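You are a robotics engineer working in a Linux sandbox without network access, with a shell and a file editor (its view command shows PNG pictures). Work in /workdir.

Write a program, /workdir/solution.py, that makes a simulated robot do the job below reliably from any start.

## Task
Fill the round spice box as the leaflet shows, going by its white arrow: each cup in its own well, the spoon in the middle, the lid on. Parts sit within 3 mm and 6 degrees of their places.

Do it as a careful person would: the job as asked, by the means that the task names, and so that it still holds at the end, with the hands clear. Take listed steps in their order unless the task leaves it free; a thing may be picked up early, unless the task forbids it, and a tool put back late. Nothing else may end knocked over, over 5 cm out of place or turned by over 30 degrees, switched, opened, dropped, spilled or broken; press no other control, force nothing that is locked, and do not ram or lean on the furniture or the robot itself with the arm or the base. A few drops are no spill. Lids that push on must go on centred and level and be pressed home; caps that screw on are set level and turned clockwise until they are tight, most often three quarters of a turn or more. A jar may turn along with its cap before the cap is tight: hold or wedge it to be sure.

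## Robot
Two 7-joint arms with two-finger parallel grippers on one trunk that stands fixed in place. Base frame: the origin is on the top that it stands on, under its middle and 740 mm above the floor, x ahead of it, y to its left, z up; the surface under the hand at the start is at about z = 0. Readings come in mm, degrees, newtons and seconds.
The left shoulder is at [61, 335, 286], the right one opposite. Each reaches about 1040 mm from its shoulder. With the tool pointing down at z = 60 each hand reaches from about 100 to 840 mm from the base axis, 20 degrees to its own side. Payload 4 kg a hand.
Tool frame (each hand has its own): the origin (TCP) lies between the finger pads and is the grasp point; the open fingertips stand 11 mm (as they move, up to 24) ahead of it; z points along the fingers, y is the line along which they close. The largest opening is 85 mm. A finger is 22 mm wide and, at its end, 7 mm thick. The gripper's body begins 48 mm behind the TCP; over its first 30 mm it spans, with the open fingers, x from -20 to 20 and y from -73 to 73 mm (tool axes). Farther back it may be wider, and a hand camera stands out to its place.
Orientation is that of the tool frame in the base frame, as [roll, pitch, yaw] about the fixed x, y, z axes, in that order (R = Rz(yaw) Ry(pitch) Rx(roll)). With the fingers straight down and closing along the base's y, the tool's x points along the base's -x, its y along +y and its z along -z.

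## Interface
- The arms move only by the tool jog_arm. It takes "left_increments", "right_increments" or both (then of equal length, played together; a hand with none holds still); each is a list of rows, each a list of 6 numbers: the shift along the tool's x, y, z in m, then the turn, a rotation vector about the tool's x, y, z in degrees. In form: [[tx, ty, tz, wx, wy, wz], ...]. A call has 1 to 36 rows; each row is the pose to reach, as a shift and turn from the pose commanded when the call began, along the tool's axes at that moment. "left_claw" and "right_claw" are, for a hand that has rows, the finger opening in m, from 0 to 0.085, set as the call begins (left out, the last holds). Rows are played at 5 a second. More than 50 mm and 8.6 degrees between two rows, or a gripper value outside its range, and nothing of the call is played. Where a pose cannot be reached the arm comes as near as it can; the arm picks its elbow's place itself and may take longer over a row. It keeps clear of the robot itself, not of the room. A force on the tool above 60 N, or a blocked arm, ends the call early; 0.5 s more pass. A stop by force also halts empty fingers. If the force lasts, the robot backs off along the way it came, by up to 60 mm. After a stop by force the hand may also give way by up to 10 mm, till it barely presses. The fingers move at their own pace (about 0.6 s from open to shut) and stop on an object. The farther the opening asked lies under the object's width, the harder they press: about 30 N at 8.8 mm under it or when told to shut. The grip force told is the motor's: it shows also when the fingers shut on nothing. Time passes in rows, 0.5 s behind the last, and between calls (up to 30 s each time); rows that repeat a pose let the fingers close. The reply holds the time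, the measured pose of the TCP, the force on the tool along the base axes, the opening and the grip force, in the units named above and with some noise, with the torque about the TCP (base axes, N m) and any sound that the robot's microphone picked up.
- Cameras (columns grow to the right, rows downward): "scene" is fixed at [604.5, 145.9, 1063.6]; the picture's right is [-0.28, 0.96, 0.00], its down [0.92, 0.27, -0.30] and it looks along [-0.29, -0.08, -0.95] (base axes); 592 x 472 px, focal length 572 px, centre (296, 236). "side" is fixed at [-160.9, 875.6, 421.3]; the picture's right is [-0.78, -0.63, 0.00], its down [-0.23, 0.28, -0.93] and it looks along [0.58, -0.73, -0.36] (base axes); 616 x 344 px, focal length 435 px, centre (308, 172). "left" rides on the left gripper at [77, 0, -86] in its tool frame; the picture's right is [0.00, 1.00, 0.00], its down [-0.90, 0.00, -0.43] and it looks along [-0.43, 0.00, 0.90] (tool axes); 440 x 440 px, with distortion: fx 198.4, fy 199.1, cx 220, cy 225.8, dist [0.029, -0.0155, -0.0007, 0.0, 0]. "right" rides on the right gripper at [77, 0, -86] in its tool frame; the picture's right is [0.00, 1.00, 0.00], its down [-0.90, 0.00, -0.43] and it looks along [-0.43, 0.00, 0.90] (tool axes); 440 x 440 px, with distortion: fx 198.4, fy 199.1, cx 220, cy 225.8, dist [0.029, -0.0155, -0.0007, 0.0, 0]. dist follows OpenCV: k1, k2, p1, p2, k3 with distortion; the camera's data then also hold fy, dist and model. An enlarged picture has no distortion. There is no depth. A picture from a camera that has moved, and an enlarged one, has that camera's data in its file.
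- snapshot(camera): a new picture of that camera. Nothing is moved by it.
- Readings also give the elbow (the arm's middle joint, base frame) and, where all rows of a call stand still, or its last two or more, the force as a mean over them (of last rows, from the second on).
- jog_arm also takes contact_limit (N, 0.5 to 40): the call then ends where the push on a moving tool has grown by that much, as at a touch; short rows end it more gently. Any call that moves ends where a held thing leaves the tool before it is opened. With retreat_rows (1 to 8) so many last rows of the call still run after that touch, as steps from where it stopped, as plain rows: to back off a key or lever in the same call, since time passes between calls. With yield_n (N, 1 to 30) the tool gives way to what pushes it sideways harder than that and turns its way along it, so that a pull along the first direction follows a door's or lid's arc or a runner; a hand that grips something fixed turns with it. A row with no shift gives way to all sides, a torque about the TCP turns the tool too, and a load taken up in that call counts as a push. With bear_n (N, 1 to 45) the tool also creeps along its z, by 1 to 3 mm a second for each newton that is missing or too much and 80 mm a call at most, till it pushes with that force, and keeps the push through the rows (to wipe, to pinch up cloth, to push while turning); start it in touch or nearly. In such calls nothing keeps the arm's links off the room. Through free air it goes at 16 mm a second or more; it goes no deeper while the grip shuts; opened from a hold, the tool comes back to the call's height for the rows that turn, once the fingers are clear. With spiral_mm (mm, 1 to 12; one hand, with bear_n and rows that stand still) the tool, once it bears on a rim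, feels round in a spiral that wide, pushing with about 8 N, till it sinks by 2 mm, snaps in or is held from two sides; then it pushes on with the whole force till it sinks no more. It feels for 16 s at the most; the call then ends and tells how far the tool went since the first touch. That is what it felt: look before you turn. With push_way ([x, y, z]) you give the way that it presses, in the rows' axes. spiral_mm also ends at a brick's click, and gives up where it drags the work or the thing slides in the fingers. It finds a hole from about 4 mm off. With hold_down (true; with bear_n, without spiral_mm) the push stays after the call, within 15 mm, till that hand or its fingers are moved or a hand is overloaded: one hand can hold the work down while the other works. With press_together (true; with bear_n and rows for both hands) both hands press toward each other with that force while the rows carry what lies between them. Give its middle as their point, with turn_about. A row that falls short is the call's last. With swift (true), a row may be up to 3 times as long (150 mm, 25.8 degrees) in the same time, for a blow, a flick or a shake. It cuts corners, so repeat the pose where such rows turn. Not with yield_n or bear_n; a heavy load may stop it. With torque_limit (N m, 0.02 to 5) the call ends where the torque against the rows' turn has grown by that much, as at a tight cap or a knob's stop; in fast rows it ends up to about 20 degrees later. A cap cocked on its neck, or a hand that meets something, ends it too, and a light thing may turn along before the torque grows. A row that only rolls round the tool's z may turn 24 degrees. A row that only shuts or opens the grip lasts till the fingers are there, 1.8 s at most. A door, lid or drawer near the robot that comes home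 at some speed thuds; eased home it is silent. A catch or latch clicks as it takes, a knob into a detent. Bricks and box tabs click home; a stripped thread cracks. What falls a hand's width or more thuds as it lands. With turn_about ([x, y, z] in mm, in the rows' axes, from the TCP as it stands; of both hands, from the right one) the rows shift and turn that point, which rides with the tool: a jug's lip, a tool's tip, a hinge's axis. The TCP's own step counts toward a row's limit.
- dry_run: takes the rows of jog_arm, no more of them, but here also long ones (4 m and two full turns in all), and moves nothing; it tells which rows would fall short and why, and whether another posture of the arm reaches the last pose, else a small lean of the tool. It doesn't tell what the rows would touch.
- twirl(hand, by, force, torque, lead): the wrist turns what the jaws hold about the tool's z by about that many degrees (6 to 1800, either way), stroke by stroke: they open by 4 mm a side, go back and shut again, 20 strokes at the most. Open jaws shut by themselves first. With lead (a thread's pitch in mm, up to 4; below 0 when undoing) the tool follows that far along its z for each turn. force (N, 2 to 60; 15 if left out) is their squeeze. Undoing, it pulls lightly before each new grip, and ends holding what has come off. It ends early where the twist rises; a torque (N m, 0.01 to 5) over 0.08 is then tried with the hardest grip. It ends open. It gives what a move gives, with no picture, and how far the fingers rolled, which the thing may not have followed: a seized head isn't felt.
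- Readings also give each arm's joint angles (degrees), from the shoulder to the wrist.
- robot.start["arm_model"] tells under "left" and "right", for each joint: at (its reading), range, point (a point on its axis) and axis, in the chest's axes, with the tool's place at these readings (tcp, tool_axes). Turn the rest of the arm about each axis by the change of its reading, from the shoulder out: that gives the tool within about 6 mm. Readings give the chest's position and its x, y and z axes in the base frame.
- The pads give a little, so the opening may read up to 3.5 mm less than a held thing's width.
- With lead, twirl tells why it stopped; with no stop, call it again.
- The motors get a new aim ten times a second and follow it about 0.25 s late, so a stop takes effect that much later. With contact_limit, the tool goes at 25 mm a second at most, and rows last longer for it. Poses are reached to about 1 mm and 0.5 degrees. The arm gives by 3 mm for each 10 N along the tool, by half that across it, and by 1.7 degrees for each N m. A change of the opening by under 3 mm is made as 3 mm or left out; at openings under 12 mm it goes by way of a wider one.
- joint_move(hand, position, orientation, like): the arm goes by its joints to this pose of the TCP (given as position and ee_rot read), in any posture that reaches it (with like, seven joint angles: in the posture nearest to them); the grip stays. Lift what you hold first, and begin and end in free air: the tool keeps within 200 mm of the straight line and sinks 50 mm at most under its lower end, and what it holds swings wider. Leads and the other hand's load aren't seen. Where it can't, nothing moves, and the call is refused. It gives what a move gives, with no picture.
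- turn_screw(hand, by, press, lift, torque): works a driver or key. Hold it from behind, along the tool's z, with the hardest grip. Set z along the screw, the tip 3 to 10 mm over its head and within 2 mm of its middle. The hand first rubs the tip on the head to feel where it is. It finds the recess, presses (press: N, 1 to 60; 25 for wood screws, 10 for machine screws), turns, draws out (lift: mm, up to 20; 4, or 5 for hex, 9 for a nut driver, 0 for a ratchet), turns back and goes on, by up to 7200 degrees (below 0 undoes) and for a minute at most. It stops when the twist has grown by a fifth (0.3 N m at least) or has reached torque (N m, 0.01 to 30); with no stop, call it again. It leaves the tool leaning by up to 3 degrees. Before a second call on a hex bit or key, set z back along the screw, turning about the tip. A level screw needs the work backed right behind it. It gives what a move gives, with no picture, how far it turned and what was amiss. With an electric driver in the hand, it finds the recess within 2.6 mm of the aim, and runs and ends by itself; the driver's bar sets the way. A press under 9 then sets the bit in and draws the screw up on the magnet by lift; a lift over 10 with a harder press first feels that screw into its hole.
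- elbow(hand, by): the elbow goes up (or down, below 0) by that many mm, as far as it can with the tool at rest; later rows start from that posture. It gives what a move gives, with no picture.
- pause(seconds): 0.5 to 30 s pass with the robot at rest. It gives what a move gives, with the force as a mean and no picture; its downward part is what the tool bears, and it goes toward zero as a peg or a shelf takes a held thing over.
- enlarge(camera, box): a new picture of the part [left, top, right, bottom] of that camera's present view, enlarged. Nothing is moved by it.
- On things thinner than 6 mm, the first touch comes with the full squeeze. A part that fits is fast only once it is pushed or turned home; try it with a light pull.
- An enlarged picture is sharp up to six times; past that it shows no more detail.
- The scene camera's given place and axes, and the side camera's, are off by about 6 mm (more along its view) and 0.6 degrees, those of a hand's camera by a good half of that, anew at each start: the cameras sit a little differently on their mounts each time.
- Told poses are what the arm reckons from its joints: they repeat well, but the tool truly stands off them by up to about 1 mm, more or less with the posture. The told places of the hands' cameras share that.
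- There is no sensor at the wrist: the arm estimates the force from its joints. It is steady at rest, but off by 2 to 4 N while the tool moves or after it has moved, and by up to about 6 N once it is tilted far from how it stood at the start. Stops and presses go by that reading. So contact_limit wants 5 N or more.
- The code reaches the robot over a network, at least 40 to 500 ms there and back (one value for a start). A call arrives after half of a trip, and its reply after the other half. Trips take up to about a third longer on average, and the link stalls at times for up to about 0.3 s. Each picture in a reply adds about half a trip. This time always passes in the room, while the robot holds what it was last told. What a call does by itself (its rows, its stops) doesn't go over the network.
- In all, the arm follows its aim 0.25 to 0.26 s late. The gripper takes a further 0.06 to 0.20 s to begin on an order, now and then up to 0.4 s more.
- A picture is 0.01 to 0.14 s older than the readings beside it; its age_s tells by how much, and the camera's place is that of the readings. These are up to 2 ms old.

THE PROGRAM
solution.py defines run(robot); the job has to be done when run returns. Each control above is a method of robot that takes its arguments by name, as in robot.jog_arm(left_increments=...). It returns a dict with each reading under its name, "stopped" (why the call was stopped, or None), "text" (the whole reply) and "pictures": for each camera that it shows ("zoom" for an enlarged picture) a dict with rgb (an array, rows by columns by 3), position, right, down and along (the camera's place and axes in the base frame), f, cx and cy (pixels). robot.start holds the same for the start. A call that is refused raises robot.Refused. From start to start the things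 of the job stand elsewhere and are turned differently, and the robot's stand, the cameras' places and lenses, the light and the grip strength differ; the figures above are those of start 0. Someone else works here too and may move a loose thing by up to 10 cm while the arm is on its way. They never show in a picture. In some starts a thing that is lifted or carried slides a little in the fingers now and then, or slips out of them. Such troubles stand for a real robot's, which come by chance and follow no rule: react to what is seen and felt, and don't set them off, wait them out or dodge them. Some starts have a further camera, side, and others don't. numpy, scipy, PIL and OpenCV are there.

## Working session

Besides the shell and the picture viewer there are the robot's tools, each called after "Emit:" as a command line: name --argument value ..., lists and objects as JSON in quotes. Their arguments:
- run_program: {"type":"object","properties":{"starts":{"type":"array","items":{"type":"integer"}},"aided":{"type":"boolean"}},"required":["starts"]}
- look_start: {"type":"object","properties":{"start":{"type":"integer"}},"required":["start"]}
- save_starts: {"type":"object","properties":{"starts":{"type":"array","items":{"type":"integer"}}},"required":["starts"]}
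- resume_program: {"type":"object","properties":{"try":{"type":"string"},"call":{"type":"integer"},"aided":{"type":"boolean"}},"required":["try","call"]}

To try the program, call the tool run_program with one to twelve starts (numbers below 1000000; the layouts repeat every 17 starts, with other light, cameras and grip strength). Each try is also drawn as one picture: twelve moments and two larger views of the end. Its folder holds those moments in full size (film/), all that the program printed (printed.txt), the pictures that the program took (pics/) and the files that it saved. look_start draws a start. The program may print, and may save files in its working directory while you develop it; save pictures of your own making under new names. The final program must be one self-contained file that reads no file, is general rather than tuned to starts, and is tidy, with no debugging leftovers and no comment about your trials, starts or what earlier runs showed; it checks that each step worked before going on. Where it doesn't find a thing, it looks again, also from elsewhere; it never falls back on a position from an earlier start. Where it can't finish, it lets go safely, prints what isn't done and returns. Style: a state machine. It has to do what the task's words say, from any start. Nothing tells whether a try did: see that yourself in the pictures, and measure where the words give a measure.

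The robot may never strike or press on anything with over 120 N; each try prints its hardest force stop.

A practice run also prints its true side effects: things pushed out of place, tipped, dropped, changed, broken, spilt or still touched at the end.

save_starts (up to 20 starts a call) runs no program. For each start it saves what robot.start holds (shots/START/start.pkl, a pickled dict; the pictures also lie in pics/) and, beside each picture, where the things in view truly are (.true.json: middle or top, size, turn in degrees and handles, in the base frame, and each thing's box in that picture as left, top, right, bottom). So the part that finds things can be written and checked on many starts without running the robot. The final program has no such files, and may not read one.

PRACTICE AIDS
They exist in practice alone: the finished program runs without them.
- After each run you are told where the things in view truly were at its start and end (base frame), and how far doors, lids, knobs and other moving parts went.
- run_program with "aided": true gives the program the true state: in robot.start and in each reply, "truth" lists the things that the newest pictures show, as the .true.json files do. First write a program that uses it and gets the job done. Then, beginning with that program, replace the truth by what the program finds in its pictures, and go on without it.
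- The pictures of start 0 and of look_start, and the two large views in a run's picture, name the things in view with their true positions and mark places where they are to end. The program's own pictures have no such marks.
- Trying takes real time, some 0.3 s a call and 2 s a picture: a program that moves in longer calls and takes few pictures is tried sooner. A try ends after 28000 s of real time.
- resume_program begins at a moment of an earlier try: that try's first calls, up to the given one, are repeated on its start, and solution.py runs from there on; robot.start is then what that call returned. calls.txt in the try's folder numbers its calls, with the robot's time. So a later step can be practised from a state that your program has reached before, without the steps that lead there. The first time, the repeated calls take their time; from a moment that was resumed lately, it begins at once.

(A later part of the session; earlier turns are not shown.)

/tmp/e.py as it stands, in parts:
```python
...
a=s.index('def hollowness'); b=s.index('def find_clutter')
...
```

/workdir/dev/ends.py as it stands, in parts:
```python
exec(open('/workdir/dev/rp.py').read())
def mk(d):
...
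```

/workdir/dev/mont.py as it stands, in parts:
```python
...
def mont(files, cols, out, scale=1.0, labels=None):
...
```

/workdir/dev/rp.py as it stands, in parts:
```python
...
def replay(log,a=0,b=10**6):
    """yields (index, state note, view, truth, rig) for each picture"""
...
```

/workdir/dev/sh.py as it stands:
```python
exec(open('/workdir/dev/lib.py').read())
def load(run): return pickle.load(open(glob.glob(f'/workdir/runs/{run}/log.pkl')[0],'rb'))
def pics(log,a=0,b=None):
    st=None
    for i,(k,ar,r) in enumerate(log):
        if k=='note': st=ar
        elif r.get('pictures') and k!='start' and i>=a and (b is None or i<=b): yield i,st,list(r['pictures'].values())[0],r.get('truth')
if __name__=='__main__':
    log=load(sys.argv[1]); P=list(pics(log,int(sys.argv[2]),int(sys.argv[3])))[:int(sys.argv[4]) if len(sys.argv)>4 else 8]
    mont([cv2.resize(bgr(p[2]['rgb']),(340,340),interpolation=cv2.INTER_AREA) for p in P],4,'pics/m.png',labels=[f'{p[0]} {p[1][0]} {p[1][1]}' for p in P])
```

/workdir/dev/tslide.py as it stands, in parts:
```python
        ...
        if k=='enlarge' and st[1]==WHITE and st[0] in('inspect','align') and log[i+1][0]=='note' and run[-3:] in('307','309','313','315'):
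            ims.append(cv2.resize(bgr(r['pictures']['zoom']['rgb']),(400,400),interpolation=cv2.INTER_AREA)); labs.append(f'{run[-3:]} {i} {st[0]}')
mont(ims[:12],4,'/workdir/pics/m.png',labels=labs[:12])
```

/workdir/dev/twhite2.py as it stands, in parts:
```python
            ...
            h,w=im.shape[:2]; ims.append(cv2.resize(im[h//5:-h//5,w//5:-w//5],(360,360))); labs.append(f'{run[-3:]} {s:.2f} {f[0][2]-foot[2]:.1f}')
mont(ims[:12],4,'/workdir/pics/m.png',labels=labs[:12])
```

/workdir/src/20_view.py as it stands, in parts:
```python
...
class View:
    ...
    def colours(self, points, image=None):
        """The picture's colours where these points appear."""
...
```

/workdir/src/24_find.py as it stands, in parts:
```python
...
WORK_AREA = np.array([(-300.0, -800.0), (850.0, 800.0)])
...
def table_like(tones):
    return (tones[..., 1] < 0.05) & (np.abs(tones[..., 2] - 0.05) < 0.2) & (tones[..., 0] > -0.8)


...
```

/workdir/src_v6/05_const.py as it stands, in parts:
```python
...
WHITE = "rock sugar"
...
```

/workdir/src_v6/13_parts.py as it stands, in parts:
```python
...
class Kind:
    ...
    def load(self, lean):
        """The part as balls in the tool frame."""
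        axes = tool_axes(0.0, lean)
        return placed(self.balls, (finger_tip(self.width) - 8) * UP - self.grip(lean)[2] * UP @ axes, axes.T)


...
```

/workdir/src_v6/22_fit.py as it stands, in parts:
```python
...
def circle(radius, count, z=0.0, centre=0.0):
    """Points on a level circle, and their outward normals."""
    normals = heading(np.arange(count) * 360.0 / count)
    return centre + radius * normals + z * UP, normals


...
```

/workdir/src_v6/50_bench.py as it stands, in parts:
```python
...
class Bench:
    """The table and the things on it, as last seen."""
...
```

Emit:
run_program --starts '[415,416,417,418,419,420,421,422]' --aided true

```text
start 415: the program ran to its end; ended at 713 s after 303 calls; force stops 0; side effects: none; picture: runs/045_start415/film.png
truly, at the start (base frame, mm): spice box middle [374.0, -53.0, 10.0], turned -97.0 degrees; turmeric cup middle [306.0, 140.0, 20.0], turned -90.0 degrees; clove cup middle [470.0, 304.0, 20.0], turned -90.0 degrees; rose petal cup middle [176.0, 358.0, 16.0], turned -173.0 degrees; cardamom cup middle [388.0, 304.0, 20.0], turned -90.0 degrees; chilli cup middle [470.0, 222.0, 20.0], turned -90.0 degrees; rock sugar cup middle [298.0, 270.0, 20.0], turned -150.0 degrees; cinnamon cup middle [404.0, 125.0, 20.0], turned -10.0 degrees; dried peel cup middle [470.0, 140.0, 20.0], turned -90.0 degrees; spice spoon middle [388.0, 222.0, 18.0], turned -90.0 degrees; clear lid middle [386.0, -315.0, 31.0], turned -88.0 degrees; cup tray middle [388.0, 222.0, 7.0], turned -90.0 degrees; spice box leaflet middle [632.0, -29.0, 133.0], turned -90.0 degrees; napkin middle [315.0, 443.0, 20.0], its own corners [[324.0, 457.0, 1.0], [218.0, 387.0, 3.0], [215.0, 483.0,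 8.0], [319.0, 418.0, 54.0]], 19% lying open
truly, at the end (base frame, mm): spice box middle [374.0, -53.0, 10.0], turned -97.0 degrees; turmeric cup middle [306.0, 140.0, 20.0], turned -90.0 degrees; clove cup middle [470.0, 304.0, 20.0], turned -90.0 degrees; rose petal cup middle [176.0, 359.0, 16.0], turned -173.0 degrees; cardamom cup middle [388.0, 304.0, 20.0], turned -90.0 degrees; chilli cup middle [470.0, 222.0, 20.0], turned -90.0 degrees; rock sugar cup middle [306.0, -15.0, 24.0], turned -100.0 degrees; cinnamon cup middle [299.0, -74.0, 24.0], turned -37.0 degrees; dried peel cup middle [470.0, 140.0, 20.0], turned -90.0 degrees; spice spoon middle [388.0, 222.0, 18.0], turned -90.0 degrees; clear lid middle [386.0, -315.0, 31.0], turned -88.0 degrees; napkin middle [315.0, 443.0, 20.0], its own corners [[324.0, 457.0, 1.0], [218.0, 387.0, 3.0], [215.0, 483.0, 8.0], [319.0, 418.0, 54.0]], 19% lying open; cup tray middle [388.0, 222.0, 7.0], turned -90.0 degrees
rock sugar: DROP1 to [240, 45, 16] r 166 tilt 0
rock sugar: it has been moved
rock sugar: DROP2 to [356, 81, 24] r 135 tilt 26
rock sugar: DROP3 to [175, 311, 24] r 415 tilt 90
rock sugar: it is not where it was seen
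end [306, -15, 24] r 78 tilt 0
The box is filled and its lid is on.

start 416: the program ran to its end; ended at 604 s after 282 calls; force stops 0; side effects: none; picture: runs/045_start416/film.png
truly, at the start (base frame, mm): spice box middle [357.0, -75.0, 10.0], turned -90.0 degrees; turmeric cup middle [153.0, 259.0, 16.0], turned -34.0 degrees; clove cup middle [465.0, 316.0, 20.0], turned -91.0 degrees; rose petal cup middle [301.0, 318.0, 20.0], turned -91.0 degrees; cardamom cup middle [383.0, 317.0, 20.0], turned -91.0 degrees; chilli cup middle [464.0, 234.0, 20.0], turned -91.0 degrees; rock sugar cup middle [300.0, 236.0, 20.0], turned -91.0 degrees; cinnamon cup middle [381.0, 139.0, 20.0], turned -144.0 degrees; dried peel cup middle [463.0, 152.0, 20.0], turned -91.0 degrees; spice spoon middle [382.0, 235.0, 18.0], turned -91.0 degrees; clear lid middle [388.0, -318.0, 31.0], turned -90.0 degrees; cup tray middle [382.0, 235.0, 7.0], turned -91.0 degrees; napkin middle [315.0, 443.0, 20.0], its own corners [[324.0, 457.0, 1.0], [218.0, 387.0, 3.0], [215.0, 483.0, 8.0], [319.0, 418.0, 54.0]], 19% lying open; spice box leaflet middle [631.0, -33.0, 133.0], turned -91.0 degrees
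truly, at the end (base frame, mm): spice box middle [357.0, -75.0, 10.0], turned -90.0 degrees; turmeric cup middle [153.0, 259.0, 16.0], turned -34.0 degrees; clove cup middle [465.0, 316.0, 20.0], turned -91.0 degrees; rose petal cup middle [301.0, 318.0, 20.0], turned -91.0 degrees; cardamom cup middle [383.0, 317.0, 20.0], turned -91.0 degrees; chilli cup middle [464.0, 234.0, 20.0], turned -91.0 degrees; rock sugar cup middle [285.0, -46.0, 24.0], turned 110.0 degrees; cinnamon cup middle [285.0, -104.0, 24.0], turned 180.0 degrees; dried peel cup middle [463.0, 152.0, 20.0], turned -91.0 degrees; spice spoon middle [382.0, 235.0, 18.0], turned -91.0 degrees; clear lid middle [388.0, -318.0, 31.0], turned -90.0 degrees; napkin middle [315.0, 443.0, 20.0], its own corners [[324.0, 457.0, 1.0], [218.0, 387.0, 3.0], [215.0, 483.0, 8.0], [319.0, 418.0, 54.0]], 19% lying open; cup tray middle [382.0, 235.0, 7.0], turned -91.0 degrees
rock sugar: DROP1 to [292, 84, 16] r 172 tilt 0
rock sugar: DROP2 to [237, -1, 16] r 141 tilt 0
rock sugar: DROP3 to [237, 0, 16] r 140 tilt 0
rock sugar: DROP4 to [227, 28, 16] r 165 tilt 0
rock sugar: DROP5 to [266, 29, 16] r 138 tilt 0
rock sugar: DROP6 to [214, -9, 16] r 156 tilt 0
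rock sugar: DROP7 to [233, -9, 16] r 139 tilt 0
rock sugar: DROP8 to [242, 8, 24] r 141 tilt 90
rock sugar: it is not where it was seen
rock sugar: DROP9 to [265, 40, 16] r 147 tilt 0
end [285, -46, 24] r 77 tilt 0
The box is filled and its lid is on.

start 417: the program ran to its end; ended at 551 s after 269 calls; force stops 0; side effects: none; picture: runs/045_start417/film.png
truly, at the start (base frame, mm): spice box middle [303.0, -108.0, 10.0], turned -86.0 degrees; turmeric cup middle [36.0, 199.0, 16.0], turned 86.0 degrees; clove cup middle [416.0, 247.0, 20.0], turned -91.0 degrees; rose petal cup middle [175.0, 254.0, 16.0], turned -133.0 degrees; cardamom cup middle [352.0, 246.0, 20.0], turned 3.0 degrees; chilli cup middle [414.0, 165.0, 20.0], turned -91.0 degrees; rock sugar cup middle [274.0, 160.0, 20.0], turned 146.0 degrees; cinnamon cup middle [331.0, 85.0, 20.0], turned -91.0 degrees; dried peel cup middle [421.0, 67.0, 20.0], turned -162.0 degrees; spice spoon middle [332.0, 167.0, 18.0], turned -91.0 degrees; clear lid middle [338.0, -368.0, 31.0], turned -90.0 degrees; spice box leaflet middle [575.0, -84.0, 133.0], turned -90.0 degrees; cup tray middle [333.0, 167.0, 7.0], turned -91.0 degrees; napkin middle [265.0, 393.0, 20.0], its own corners [[274.0, 407.0, 1.0], [168.0, 337.0, 3.0], [165.0, 433.0, 8.0], [269.0, 368.0, 54.0]], 19% lying open
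truly, at the end (base frame, mm): spice box middle [303.0, -108.0, 10.0], turned -86.0 degrees; turmeric cup middle [36.0, 199.0, 16.0], turned 86.0 degrees; clove cup middle [416.0, 247.0, 20.0], turned -91.0 degrees; rose petal cup middle [175.0, 254.0, 16.0], turned -133.0 degrees; cardamom cup middle [352.0, 246.0, 20.0], turned 3.0 degrees; chilli cup middle [414.0, 165.0, 20.0], turned -91.0 degrees; rock sugar cup middle [229.0, -83.0, 24.0], turned 3.0 degrees; cinnamon cup middle [233.0, -143.0, 24.0], turned 135.0 degrees; dried peel cup middle [421.0, 67.0, 20.0], turned -162.0 degrees; spice spoon middle [332.0, 167.0, 18.0], turned -91.0 degrees; clear lid middle [338.0, -368.0, 31.0], turned -90.0 degrees; napkin middle [265.0, 393.0, 20.0], its own corners [[274.0, 407.0, 1.0], [168.0, 337.0, 3.0], [165.0, 433.0, 8.0], [269.0, 368.0, 54.0]], 19% lying open; cup tray middle [333.0, 167.0, 7.0], turned -91.0 degrees
rock sugar: DROP1 to [179, 3, 16] r 166 tilt 0
rock sugar: DROP2 to [171, -7, 16] r 166 tilt 0
rock sugar: DROP3 to [152, -40, 16] r 165 tilt 0
rock sugar: DROP4 to [170, -30, 16] r 154 tilt 0
rock sugar: DROP5 to [197, -3, 16] r 149 tilt 0
rock sugar: DROP6 to [157, -20, 16] r 170 tilt 0
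rock sugar: stopped in row 9 (right hand): the held thing left the tool; the commanded pose is now the measured one
rock sugar: DROP7 to [188, -22, 16] r 143 tilt 0
rock sugar: stopped in row 10 (right hand): the held thing left the tool; the commanded pose is now the measured one
rock sugar: DROP9 to [211, 2, 16] r 143 tilt 0
end [229, -83, 24] r 78 tilt 0
The box is filled and its lid is on.

start 418: the program ran to its end; ended at 532 s after 256 calls; force stops 0; side effects: none; picture: runs/045_start418/film.png
truly, at the start (base frame, mm): spice box middle [302.0, -145.0, 10.0], turned -92.0 degrees; turmeric cup middle [256.0, 40.0, 20.0], turned -90.0 degrees; clove cup middle [420.0, 204.0, 20.0], turned -90.0 degrees; rose petal cup middle [162.0, 191.0, 16.0], turned -29.0 degrees; cardamom cup middle [339.0, 219.0, 20.0], turned -93.0 degrees; chilli cup middle [420.0, 122.0, 20.0], turned -90.0 degrees; rock sugar cup middle [177.0, 95.0, 16.0], turned -67.0 degrees; cinnamon cup middle [338.0, 40.0, 20.0], turned -90.0 degrees; dried peel cup middle [420.0, 40.0, 20.0], turned -90.0 degrees; spice spoon middle [338.0, 122.0, 18.0], turned -90.0 degrees; clear lid middle [324.0, -405.0, 31.0], turned -91.0 degrees; spice box leaflet middle [570.0, -148.0, 133.0], turned -90.0 degrees; cup tray middle [338.0, 122.0, 7.0], turned -90.0 degrees; napkin middle [265.0, 343.0, 20.0], its own corners [[274.0, 357.0, 1.0], [168.0, 287.0, 3.0], [165.0, 383.0, 8.0], [269.0, 318.0, 54.0]], 19% lying open
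truly, at the end (base frame, mm): spice box middle [302.0, -145.0, 10.0], turned -92.0 degrees; turmeric cup middle [256.0, 40.0, 20.0], turned -90.0 degrees; clove cup middle [420.0, 204.0, 20.0], turned -90.0 degrees; rose petal cup middle [162.0, 191.0, 16.0], turned -29.0 degrees; cardamom cup middle [339.0, 219.0, 20.0], turned -93.0 degrees; chilli cup middle [420.0, 122.0, 20.0], turned -90.0 degrees; rock sugar cup middle [231.0, -112.0, 24.0], turned -96.0 degrees; cinnamon cup middle [230.0, -172.0, 24.0], turned -162.0 degrees; dried peel cup middle [420.0, 40.0, 20.0], turned -90.0 degrees; spice spoon middle [338.0, 122.0, 18.0], turned -90.0 degrees; clear lid middle [324.0, -405.0, 31.0], turned -91.0 degrees; napkin middle [265.0, 343.0, 20.0], its own corners [[274.0, 357.0, 1.0], [168.0, 287.0, 3.0], [165.0, 383.0, 8.0], [269.0, 318.0, 54.0]], 19% lying open; cup tray middle [338.0, 122.0, 7.0], turned -90.0 degrees
rock sugar: DROP1 to [193, -8, 23] r 175 tilt 22
rock sugar: DROP2 to [189, -32, 16] r 160 tilt 0
rock sugar: DROP3 to [166, -61, 16] r 160 tilt 0
rock sugar: DROP4 to [184, -62, 16] r 144 tilt 0
rock sugar: it has been moved
rock sugar: it is not where it was seen
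rock sugar: stopped in row 4 (right hand): the held thing left the tool; the commanded pose is now the measured one
rock sugar: DROP5 to [198, -49, 16] r 142 tilt 0
rock sugar: DROP6 to [193, -30, 16] r 158 tilt 0
rock sugar: DROP7 to [201, -73, 27] r 124 tilt 43
rock sugar: DROP8 to [163, -37, 16] r 176 tilt 0
rock sugar: DROP9 to [174, -61, 16] r 153 tilt 0
end [231, -112, 24] r 79 tilt 0
The box is filled and its lid is on.

start 419: the program ran to its end; ended at 1353 s after 499 calls; force stops 0; side effects: none; picture: runs/045_start419/film.png
truly, at the start (base frame, mm): spice box middle [358.0, 58.0, 10.0], turned -86.0 degrees; turmeric cup middle [306.0, 240.0, 20.0], turned -90.0 degrees; clove cup middle [470.0, 404.0, 20.0], turned -90.0 degrees; rose petal cup middle [128.0, 455.0, 16.0], turned 115.0 degrees; cardamom cup middle [388.0, 404.0, 20.0], turned -90.0 degrees; chilli cup middle [470.0, 322.0, 20.0], turned -90.0 degrees; rock sugar cup middle [306.0, 372.0, 20.0], turned 176.0 degrees; cinnamon cup middle [388.0, 240.0, 20.0], turned -90.0 degrees; dried peel cup middle [470.0, 240.0, 20.0], turned -90.0 degrees; spice spoon middle [388.0, 322.0, 18.0], turned -90.0 degrees; clear lid middle [379.0, -212.0, 31.0], turned -81.0 degrees; spice box leaflet middle [621.0, 35.0, 133.0], turned -90.0 degrees; napkin middle [315.0, 543.0, 20.0], its own corners [[324.0, 557.0, 1.0], [218.0, 487.0, 3.0], [215.0, 583.0, 8.0], [319.0, 518.0, 54.0]], 19% lying open; cup tray middle [388.0, 322.0, 7.0], turned -90.0 degrees
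truly, at the end (base frame, mm): spice box middle [358.0, 58.0, 10.0], turned -86.0 degrees; turmeric cup middle [308.0, 246.0, 20.0], turned -87.0 degrees; clove cup middle [470.0, 404.0, 20.0], turned -90.0 degrees; rose petal cup middle [128.0, 455.0, 16.0], turned 115.0 degrees; cardamom cup middle [388.0, 404.0, 20.0], turned -90.0 degrees; chilli cup middle [470.0, 322.0, 20.0], turned -90.0 degrees; rock sugar cup middle [285.0, 82.0, 24.0], turned -143.0 degrees; cinnamon cup middle [289.0, 23.0, 24.0], turned -138.0 degrees; dried peel cup middle [470.0, 240.0, 20.0], turned -90.0 degrees; spice spoon middle [388.0, 322.0, 18.0], turned -90.0 degrees; clear lid middle [379.0, -212.0, 31.0], turned -81.0 degrees; napkin middle [315.0, 543.0, 20.0], its own corners [[324.0, 557.0, 1.0], [218.0, 487.0, 3.0], [215.0, 583.0, 8.0], [319.0, 518.0, 54.0]], 19% lying open; cup tray middle [388.0, 322.0, 7.0], turned -90.0 degrees
rock sugar: DROP1 to [209, 115, 16] r 158 tilt 0
rock sugar: DROP2 to [230, 160, 16] r 162 tilt 0
rock sugar: DROP3 to [241, 126, 22] r 134 tilt 17
rock sugar: DROP4 to [303, 182, 24] r 134 tilt 27
rock sugar: DROP5 to [301, 179, 29] r 132 tilt 3
rock sugar: DROP6 to [302, 182, 24] r 135 tilt 27
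rock sugar: DROP7 to [300, 186, 26] r 139 tilt 36
rock sugar: DROP8 to [302, 183, 25] r 136 tilt 29
rock sugar: DROP9 to [98, 177, 24] r 285 tilt 90
rock sugar: it is not where it was seen
rock sugar: it is not where it was seen
rock sugar: the left hand has no way to grasp it
rock sugar: the right hand has no way to grasp it
end [285, 82, 24] r 77 tilt 0
The box is filled and its lid is on.

start 420: the program ran to its end; ended at 587 s after 292 calls; force stops 0; side effects: none; picture: runs/045_start420/film.png
truly, at the start (base frame, mm): spice box middle [374.0, -51.0, 10.0], turned -85.0 degrees; turmeric cup middle [212.0, 179.0, 16.0], turned -154.0 degrees; clove cup middle [470.0, 304.0, 20.0], turned -90.0 degrees; rose petal cup middle [306.0, 304.0, 20.0], turned -90.0 degrees; cardamom cup middle [388.0, 304.0, 20.0], turned -90.0 degrees; chilli cup middle [485.0, 209.0, 20.0], turned -161.0 degrees; rock sugar cup middle [174.0, 258.0, 16.0], turned -160.0 degrees; cinnamon cup middle [388.0, 140.0, 20.0], turned -90.0 degrees; dried peel cup middle [470.0, 140.0, 20.0], turned -90.0 degrees; spice spoon middle [388.0, 222.0, 18.0], turned -90.0 degrees; clear lid middle [394.0, -314.0, 31.0], turned -92.0 degrees; cup tray middle [388.0, 222.0, 7.0], turned -90.0 degrees; napkin middle [315.0, 443.0, 20.0], its own corners [[324.0, 457.0, 1.0], [218.0, 387.0, 3.0], [215.0, 483.0, 8.0], [319.0, 418.0, 54.0]], 19% lying open; spice box leaflet middle [627.0, -59.0, 133.0], turned -89.0 degrees
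truly, at the end (base frame, mm): spice box middle [374.0, -51.0, 10.0], turned -85.0 degrees; turmeric cup middle [212.0, 179.0, 16.0], turned -154.0 degrees; clove cup middle [470.0, 304.0, 20.0], turned -90.0 degrees; rose petal cup middle [306.0, 304.0, 20.0], turned -90.0 degrees; cardamom cup middle [388.0, 304.0, 20.0], turned -90.0 degrees; chilli cup middle [485.0, 209.0, 20.0], turned -161.0 degrees; rock sugar cup middle [300.0, -27.0, 24.0], turned 71.0 degrees; cinnamon cup middle [305.0, -86.0, 24.0], turned -112.0 degrees; dried peel cup middle [470.0, 140.0, 20.0], turned -90.0 degrees; spice spoon middle [388.0, 222.0, 18.0], turned -90.0 degrees; clear lid middle [394.0, -314.0, 31.0], turned -92.0 degrees; napkin middle [315.0, 443.0, 20.0], its own corners [[324.0, 457.0, 1.0], [218.0, 387.0, 3.0], [215.0, 483.0, 8.0], [319.0, 418.0, 54.0]], 19% lying open; cup tray middle [388.0, 223.0, 7.0], turned -90.0 degrees
cinnamon: stopped in row 9 (left hand): the held thing left the tool; the commanded pose is now the measured one
rock sugar: DROP1 to [271, 67, 16] r 157 tilt 0
rock sugar: it has been moved
rock sugar: it is not where it was seen
rock sugar: stopped in row 5 (right hand): the held thing left the tool; the commanded pose is now the measured one
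rock sugar: DROP3 to [278, 44, 22] r 136 tilt 17
rock sugar: DROP4 to [271, 60, 16] r 152 tilt 0
rock sugar: DROP5 to [288, 73, 16] r 152 tilt 0
rock sugar: DROP6 to [270, 77, 23] r 165 tilt 22
rock sugar: DROP7 to [285, 72, 16] r 152 tilt 0
rock sugar: DROP8 to [258, 46, 16] r 152 tilt 0
rock sugar: DROP9 to [253, 76, 16] r 176 tilt 0
end [300, -27, 24] r 78 tilt 0
The box is filled and its lid is on.

start 421: the program ran to its end; ended at 656 s after 320 calls; force stops 0; side effects: none; picture: runs/045_start421/film.png
truly, at the start (base frame, mm): spice box middle [318.0, -2.0, 10.0], turned -89.0 degrees; turmeric cup middle [256.0, 190.0, 20.0], turned -90.0 degrees; clove cup middle [420.0, 354.0, 20.0], turned -90.0 degrees; rose petal cup middle [256.0, 354.0, 20.0], turned -90.0 degrees; cardamom cup middle [338.0, 354.0, 20.0], turned -90.0 degrees; chilli cup middle [395.0, 287.0, 20.0], turned 105.0 degrees; rock sugar cup middle [269.0, 282.0, 20.0], turned 148.0 degrees; cinnamon cup middle [338.0, 190.0, 20.0], turned -90.0 degrees; dried peel cup middle [420.0, 190.0, 20.0], turned -90.0 degrees; spice spoon middle [338.0, 272.0, 18.0], turned -90.0 degrees; clear lid middle [319.0, -257.0, 31.0], turned -90.0 degrees; spice box leaflet middle [570.0, 2.0, 133.0], turned -90.0 degrees; napkin middle [265.0, 493.0, 20.0], its own corners [[274.0, 507.0, 1.0], [168.0, 437.0, 3.0], [165.0, 533.0, 8.0], [269.0, 468.0, 54.0]], 19% lying open; cup tray middle [338.0, 272.0, 7.0], turned -90.0 degrees
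truly, at the end (base frame, mm): spice box middle [319.0, -2.0, 10.0], turned -90.0 degrees; turmeric cup middle [256.0, 190.0, 20.0], turned -90.0 degrees; clove cup middle [420.0, 354.0, 20.0], turned -90.0 degrees; rose petal cup middle [256.0, 354.0, 20.0], turned -90.0 degrees; cardamom cup middle [338.0, 354.0, 20.0], turned -90.0 degrees; chilli cup middle [395.0, 287.0, 20.0], turned 105.0 degrees; rock sugar cup middle [246.0, 28.0, 24.0], turned 144.0 degrees; cinnamon cup middle [247.0, -32.0, 24.0], turned -126.0 degrees; dried peel cup middle [420.0, 190.0, 20.0], turned -90.0 degrees; spice spoon middle [338.0, 272.0, 18.0], turned -90.0 degrees; clear lid middle [319.0, -257.0, 31.0], turned -90.0 degrees; napkin middle [265.0, 493.0, 20.0], its own corners [[274.0, 507.0, 1.0], [168.0, 437.0, 3.0], [165.0, 533.0, 8.0], [269.0, 468.0, 54.0]], 19% lying open; cup tray middle [338.0, 272.0, 7.0], turned -90.0 degrees
rock sugar: DROP1 to [204, 114, 16] r 162 tilt 0
rock sugar: DROP2 to [284, 119, 26] r 125 tilt 37
rock sugar: it is not where it was seen
rock sugar: DROP3 to [339, 172, 25] r 175 tilt 14
rock sugar: DROP4 to [319, 135, 25] r 136 tilt 32
rock sugar: DROP5 to [223, 128, 23] r 161 tilt 23
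rock sugar: DROP6 to [312, 136, 26] r 138 tilt 36
rock sugar: DROP7 to [220, 92, 22] r 136 tilt 17
rock sugar: DROP8 to [325, 171, 25] r 173 tilt 14
rock sugar: it is not where it was seen
rock sugar: DROP9 to [324, 171, 25] r 173 tilt 14
end [246, 28, 24] r 78 tilt 0
The box is filled and its lid is on.

start 422: the program ran to its end; ended at 704 s after 332 calls; force stops 0; side effects: none; picture: runs/045_start422/film.png
truly, at the start (base frame, mm): spice box middle [383.0, -155.0, 10.0], turned -88.0 degrees; turmeric cup middle [306.0, 40.0, 20.0], turned -90.0 degrees; clove cup middle [470.0, 204.0, 20.0], turned -90.0 degrees; rose petal cup middle [168.0, 263.0, 16.0], turned -67.0 degrees; cardamom cup middle [407.0, 202.0, 20.0], turned -84.0 degrees; chilli cup middle [449.0, 128.0, 20.0], turned 24.0 degrees; rock sugar cup middle [85.0, 231.0, 16.0], turned 44.0 degrees; cinnamon cup middle [388.0, 40.0, 20.0], turned -90.0 degrees; dried peel cup middle [470.0, 40.0, 20.0], turned -90.0 degrees; spice spoon middle [388.0, 122.0, 18.0], turned -90.0 degrees; clear lid middle [371.0, -410.0, 31.0], turned -91.0 degrees; cup tray middle [388.0, 122.0, 7.0], turned -90.0 degrees; spice box leaflet middle [620.0, -148.0, 133.0], turned -90.0 degrees; napkin middle [315.0, 343.0, 20.0], its own corners [[324.0, 357.0, 1.0], [218.0, 287.0, 3.0], [215.0, 383.0, 8.0], [319.0, 318.0, 54.0]], 19% lying open
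truly, at the end (base frame, mm): spice box middle [383.0, -155.0, 10.0], turned -88.0 degrees; turmeric cup middle [306.0, 40.0, 20.0], turned -90.0 degrees; clove cup middle [470.0, 204.0, 20.0], turned -90.0 degrees; rose petal cup middle [168.0, 263.0, 16.0], turned -67.0 degrees; cardamom cup middle [407.0, 202.0, 20.0], turned -84.0 degrees; chilli cup middle [449.0, 128.0, 20.0], turned 24.0 degrees; rock sugar cup middle [309.0, -129.0, 24.0], turned -53.0 degrees; cinnamon cup middle [312.0, -188.0, 24.0], turned -88.0 degrees; dried peel cup middle [470.0, 40.0, 20.0], turned -90.0 degrees; spice spoon middle [388.0, 122.0, 18.0], turned -90.0 degrees; clear lid middle [371.0, -410.0, 31.0], turned -91.0 degrees; napkin middle [315.0, 343.0, 20.0], its own corners [[324.0, 357.0, 1.0], [218.0, 287.0, 3.0], [215.0, 383.0, 8.0], [319.0, 318.0, 54.0]], 19% lying open; cup tray middle [388.0, 122.0, 7.0], turned -90.0 degrees
rock sugar: DROP1 to [228, -75, 16] r 174 tilt 180
rock sugar: the fingers did not get hold of it
rock sugar: it is not where it was seen
rock sugar: DROP2 to [264, -39, 16] r 167 tilt 0
rock sugar: DROP3 to [264, -27, 16] r 175 tilt 0
rock sugar: stopped in row 5 (right hand): the held thing left the tool; the commanded pose is now the measured one
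rock sugar: DROP4 to [291, -47, 16] r 142 tilt 0
rock sugar: DROP5 to [274, -48, 16] r 153 tilt 0
rock sugar: DROP6 to [267, -37, 16] r 166 tilt 0
rock sugar: DROP7 to [249, -35, 16] r 180 tilt 0
rock sugar: DROP8 to [279, -61, 16] r 141 tilt 0
rock sugar: DROP9 to [279, -40, 16] r 156 tilt 0
end [309, -129, 24] r 78 tilt 0
The box is filled and its lid is on.
```

```bash
cd /workdir; cp solution_v8.py solution.py; f(){ awk -v p="$2" '$0~p{on=1} on' runs/045_start$1/out.txt | grep -v "held at\|fit_box at" | cut -c1-150 | sed 's/rock sugar/W/; s/cpu=[0-9.]* //' | head -$3; }; echo 419; f 419 DROP9 110; echo 422; f 422 DROP1 45
```

```text
419
!! W: DROP9 to [98, 177, 24] r 285 tilt 90
310 t=540 W recover 
314 t=548 W approach [418.9 372.9  37.3 350.    0. ] lean 0 CUP crowd 62 cost 142
      measure at [418.3 375.2   0.9] d=[-0.   1.1 -0.9] rot=[-0.1 -0.1  0. ] share=0.19
      measure at [427.3 357.   -2.1] d=[0.6 0.1 0.5] rot=[ 0.3 -1.8  0.8] share=0.23
      openness yaw 143: -1.00
317 t=555 W inspect 
!! W: it is not where it was seen
323 t=560 W recover 
      toppled [321.1 131.4  28.4] yaw 83 pitch 24 share 0.51
      openness yaw 83: 0.00
      openness yaw 263: 0.00
327 t=597 W scan middle [321.1 131.4  28.4] yaw 83 pitch 24
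345 t=614 W approach [323.  139.1  46.5 253.2  23.6] lean 0 CUP crowd 21 cost 97
      measure at [319.  124.4  16.4] d=[-0.4 -0.5  1.3] rot=[ 0.2 -0.1  0.1] share=0.34
      measure at [328.1 120.8   0.8] d=[-0.6  0.  -2.8] rot=[-0.8  3.2  3.4] share=0.50
      openness yaw 138: -0.66
348 t=621 W inspect 
!! W: it is not where it was seen
354 t=629 W recover 
      toppled [321.6 130.6  27.9] yaw 51 pitch 26 share 0.50
      openness yaw 51: -0.53
      openness yaw 231: 0.00
358 t=674 W scan 
375 t=702 W search 
      toppled [478.7 279.6  19.6] yaw 2 pitch 42 share 0.42
      openness yaw 2: 0.00
      openness yaw 182: 0.00
382 t=750 W scan 
400 t=763 W search 
      toppled [329.3 -15.7  26.6] yaw 177 pitch 23 share 0.43
      openness yaw 177: 0.00
      openness yaw 357: 0.00
404 t=811 W scan 
422 t=835 W search 
429 t=835 W approach 
!! W: the left hand has no way to grasp it
430 t=835 W recover 
436 t=888 W calibrate [-1.31, 2.13, -3.91, -0.05, -0.12, -0.03] [358.5  58.6   0. ]
451 t=888 W approach 
!! W: the right hand has no way to grasp it
452 t=888 W recover 
      toppled [334.  -13.5  29.1] yaw 54 pitch 15 share 0.47
      openness yaw 54: -1.00
      openness yaw 234: 0.00
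455 t=944 W scan 
475 t=967 W search 
      toppled [551.4 187.5  26. ] yaw -92 pitch 24 share 0.46
      openness yaw -92: 0.31
      openness yaw 88: 0.00
482 t=1014 W scan 
500 t=1031 W search 
      toppled [310.5 243.3  51.2] yaw 30 pitch 41 share 0.44
      openness yaw 30: -1.00
      openness yaw 210: 0.00
505 t=1081 W scan 
522 t=1095 W search 
      toppled [ 60.7 177.6  23.8] yaw 90 pitch 90 share 0.57
      openness yaw 90: 0.00
      openness yaw 270: 1.00
526 t=1149 W scan middle [ 60.7 177.6  23.8] yaw 270 pitch 90
547 t=1169 W approach [ 72.  177.7  61.5 540.3  45. ] lean 45 CUP_BY_ENDS crowd 4 cost 83
      measure at [ 59.7 192.1  23.3] d=[-0.1 -0.  -0. ] rot=[ 0.1 -0.   0.2] share=0.90
      measure at [ 60.  192.   23.9] d=[ 0.1 -0.1  0.4] rot=[ 0.2  0.  -0. ] share=0.78
      openness yaw -90: 0.00
      openness yaw 90: 0.00
550 t=1177 W inspect [ 60.  192.   23.9] yaw -90 pitch 90
556 t=1188 W grasp 
561 t=1188 W carry 
562 t=1220 W set_down 
set down CUP_BY_ENDS [153, -83, 24] r 250 tilt 90
573 t=1242 W approach [ 143.2  -85.7   37.7 -139.5    0. ] lean 90 CUP crowd 6 cost 103
      measure at [165.9 -71.   21.2] d=[ 0.3  0.3 -1.2] rot=[-0.2  0.2 -0.1] share=0.73
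      measure at [165.2 -71.8  23.6] d=[-0.1 -0.3  0.8] rot=[ 0.  -0.  -0.1] share=0.74
      openness yaw -139: 1.00
      openness yaw 41: 0.00
577 t=1250 W inspect [165.2 -71.8  23.6] yaw -139 pitch 90
583 t=1263 W grasp 
589 t=1263 W carry 
590 t=1277 W set_down 
set down CUP [150, -50, 16] r 235 tilt 0
598 t=1289 W approach [161.5 -52.4  35.7 478.2   0. ] lean 0 CUP crowd 5 cost 73
      measure at [158.3 -52.6  -1.1] d=[-1.1 -0.5 -1.2] rot=[ 0.1 -0.1  0. ] share=0.15
      measure at [150.  -49.7  -1. ] d=[-0.2 -0.7 -0.7] rot=[-0.8  0.6 -5. ] share=0.81
      openness yaw 150: 1.00
603 t=1297 W inspect [149.6 -49.5  -1. ] yaw 150 pitch 0
609 t=1308 W approach [149.6 -49.5  34.7 469.6   0. ] lean 0 CUP crowd 5 cost 65
      measure at [149.6 -48.5   0.3] d=[-0.   0.4  0.4] rot=[ 0.3 -0.   0. ] share=0.93
      openness yaw -108: 1.00
612 t=1308 W inspect [149.5 -48.7   0.3] yaw -108 pitch 0
      measure at [149.4 -48.5  -0.3] d=[0.  0.3 0. ] rot=[ 0.4 -0.  -0. ] share=0.89
615 t=1321 W grasp 
621 t=1328 W carry 
624 t=1328 W align 
627 t=1338 W seat [ 0.3  0.6 -0.7] w 47.5
631 t=1343 W release 
      measure at [284.7  83.8   8.7] d=[-0.   0.2  0.3] rot=[ 0.1 -0.   0. ] share=0.89
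      openness yaw -119: 1.00
634 t=1343 W verify 
!! end [285, 82, 24] r 77 tilt 0
640 t=1353 W finish 
!! The box is filled and its lid is on.
422
!! W: DROP1 to [228, -75, 16] r 174 tilt 180
95 t=182 W recover 
      toppled [227.6 -76.4  15.8] yaw -121 pitch 0 share 0.56
      openness yaw -121: -1.00
      openness yaw 59: 0.00
99 t=221 W scan middle [227.6 -76.4  15.8] yaw 59 pitch 180
119 t=238 W approach [222.7 -72.2  31.8 139.4 -28. ] lean 152 CUP crowd 10 cost 58
      measure at [228.9 -77.6  30.8] d=[ 0.2 -0.1 -0.2] rot=[0.1 0.4 0. ] share=0.91
      measure at [228.9 -77.7  30.8] d=[ 0.2 -0.1 -0.1] rot=[0.  0.3 0. ] share=0.86
      openness yaw 158: 0.00
      openness yaw 338: -1.00
122 t=243 W inspect [228.9 -77.7  30.8] yaw 158 pitch 179
128 t=252 W grasp 
!! W: the fingers did not get hold of it
133 t=254 W recover 
137 t=259 W approach [223.8 -73.3  30.6 498.1 -28.1] lean 151 CUP crowd 12 cost 52
      measure at [229.  -78.8  30.8] d=[ 0.1 -0.4 -0.2] rot=[0.  0.1 0. ] share=0.07
      measure at [228.1 -79.   31.4] d=[-0.3 -0.4  0.2] rot=[-0.1  0.1  0. ] share=0.08
      openness yaw 166: 0.00
      openness yaw 346: 1.00
140 t=265 W inspect 
!! W: it is not where it was seen
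146 t=268 W recover 
      toppled [177.5 -25.5  15.3] yaw 163 pitch 0 share 0.58
      openness yaw 163: -1.00
      openness yaw 343: 0.00
150 t=298 W scan middle [177.5 -25.5  15.3] yaw 343 pitch 180
168 t=319 W approach [181.9 -30.2  31.3 673.4 -28. ] lean 152 CUP crowd 10 cost 127
      measure at [176.8 -25.7  30.6] d=[ 0.  -0.   0.1] rot=[-0.3 -0.2 -0. ] share=0.86
      measure at [177.  -25.6  30.7] d=[0. 0. 0.] rot=[-0.2 -0.1 -0. ] share=0.80
      openness yaw -67: 0.00
      openness yaw 113: -1.00
172 t=324 W inspect [177.  -25.6  30.7] yaw -67 pitch 179
178 t=337 W grasp 
184 t=337 W carry 
185 t=352 W set_down 
set down CUP [148, -82, 24] r 246 tilt 90
194 t=359 W approach [148.1 -93.4  37.7 -96.3   0. ] lean 90 CUP crowd 5 cost 126
      measure at [149.7 -68.4  23.2] d=[-0.1 -0.2  0.4] rot=[-0.2  0.   0.2] share=0.71
      measure at [149.6 -68.8  24.3] d=[ 0.  -0.2  0.6] rot=[ 0. -0.  0.] share=0.70
      openness yaw -95: 1.00
      openness yaw 85: 0.00
197 t=365 W inspect [149.6 -68.8  24.3] yaw -95 pitch 90
203 t=377 W grasp 
209 t=377 W carry 
```

```bash
cd /workdir; export OMP_NUM_THREADS=1; cat > dev/t_bare.py <<'E'
exec(open('/workdir/dev/rp.py').read())
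ims=[];lab=[]
for run,name in [a.split(':') for a in sys.argv[1:]]:
    name=name.replace('W',WHITE); log=load(run); b=None; once=None; T={}; last=None; n=0
    for i,st,v,tr,rig in replay(log):
        if b is None: b=Bench(rig); once=np.zeros(len(b.cells),int)
        for t in tr or []: T[t['name']]=t
        if st is not None and st is not last and last is not None and last[0]=='scan' and last[1]==name and T[name+' cup'].get('tilt',0)>60 and n<4:
            n+=1
            nx=len(np.arange(*WORK_AREA[:,0],30.)); im=np.zeros((len(b.cells),3),np.uint8); im[b.bare]=(90,160,90); im[(once>0)&~b.bare]=(0,140,255); im[(once>1)&~b.bare]=(0,0,255)
            im=cv2.resize(im.reshape(-1,nx,3),None,fx=6,fy=6,interpolation=cv2.INTER_NEAREST)
            c=(np.array(T[name+' cup']['centre'][:2])-WORK_AREA[0])/30*6+3; cv2.circle(im,tuple(int(x) for x in c),6,(255,255,255),1)
            ims.append(im); lab.append(f'{run[-3:]} {i}')
        last=st
        if isinstance(v,Survey) and v.useful:
            around = b.cells[:, None] + np.concatenate([circle(radius, 10)[0] for radius in (20, 45)])
            sees=v.sees(around).all(1); like=table_like(v.colours(around, v.tones)).all(1)
            b.bare = np.where(sees, like, b.bare); once+=sees&like
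mont(ims,6,'pics/m.png',labels=lab)
E
python dev/t_bare.py 045_start419:W 045_start415:W 045_start416:W 032_start368:W 017_start7:"rose petal" 033_start369:W
```

```text
(no output)
```

View /workdir/pics/m.png

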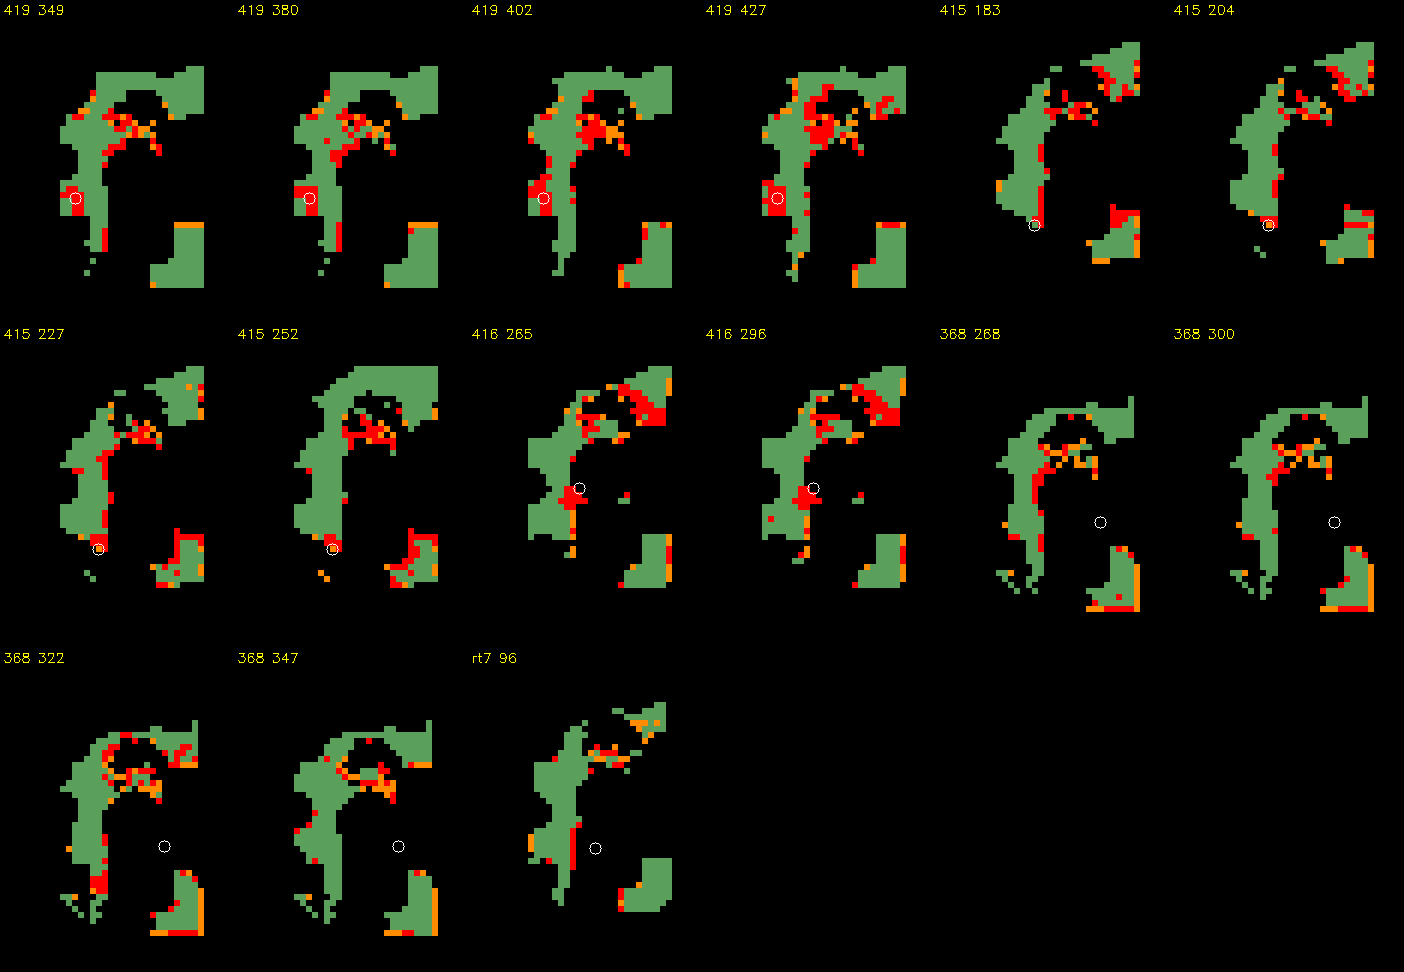

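```bash
cd /workdir && cat src/*.py | cmp - solution.py && echo same && wc -l solution.py && awk 'length>120' solution.py | wc -l && python -m pyflakes solution.py; grep -n "open(\|pickle\|truth" solution.py
```

```text
same
2386 solution.py
0
python3.13: No module named pyflakes
```

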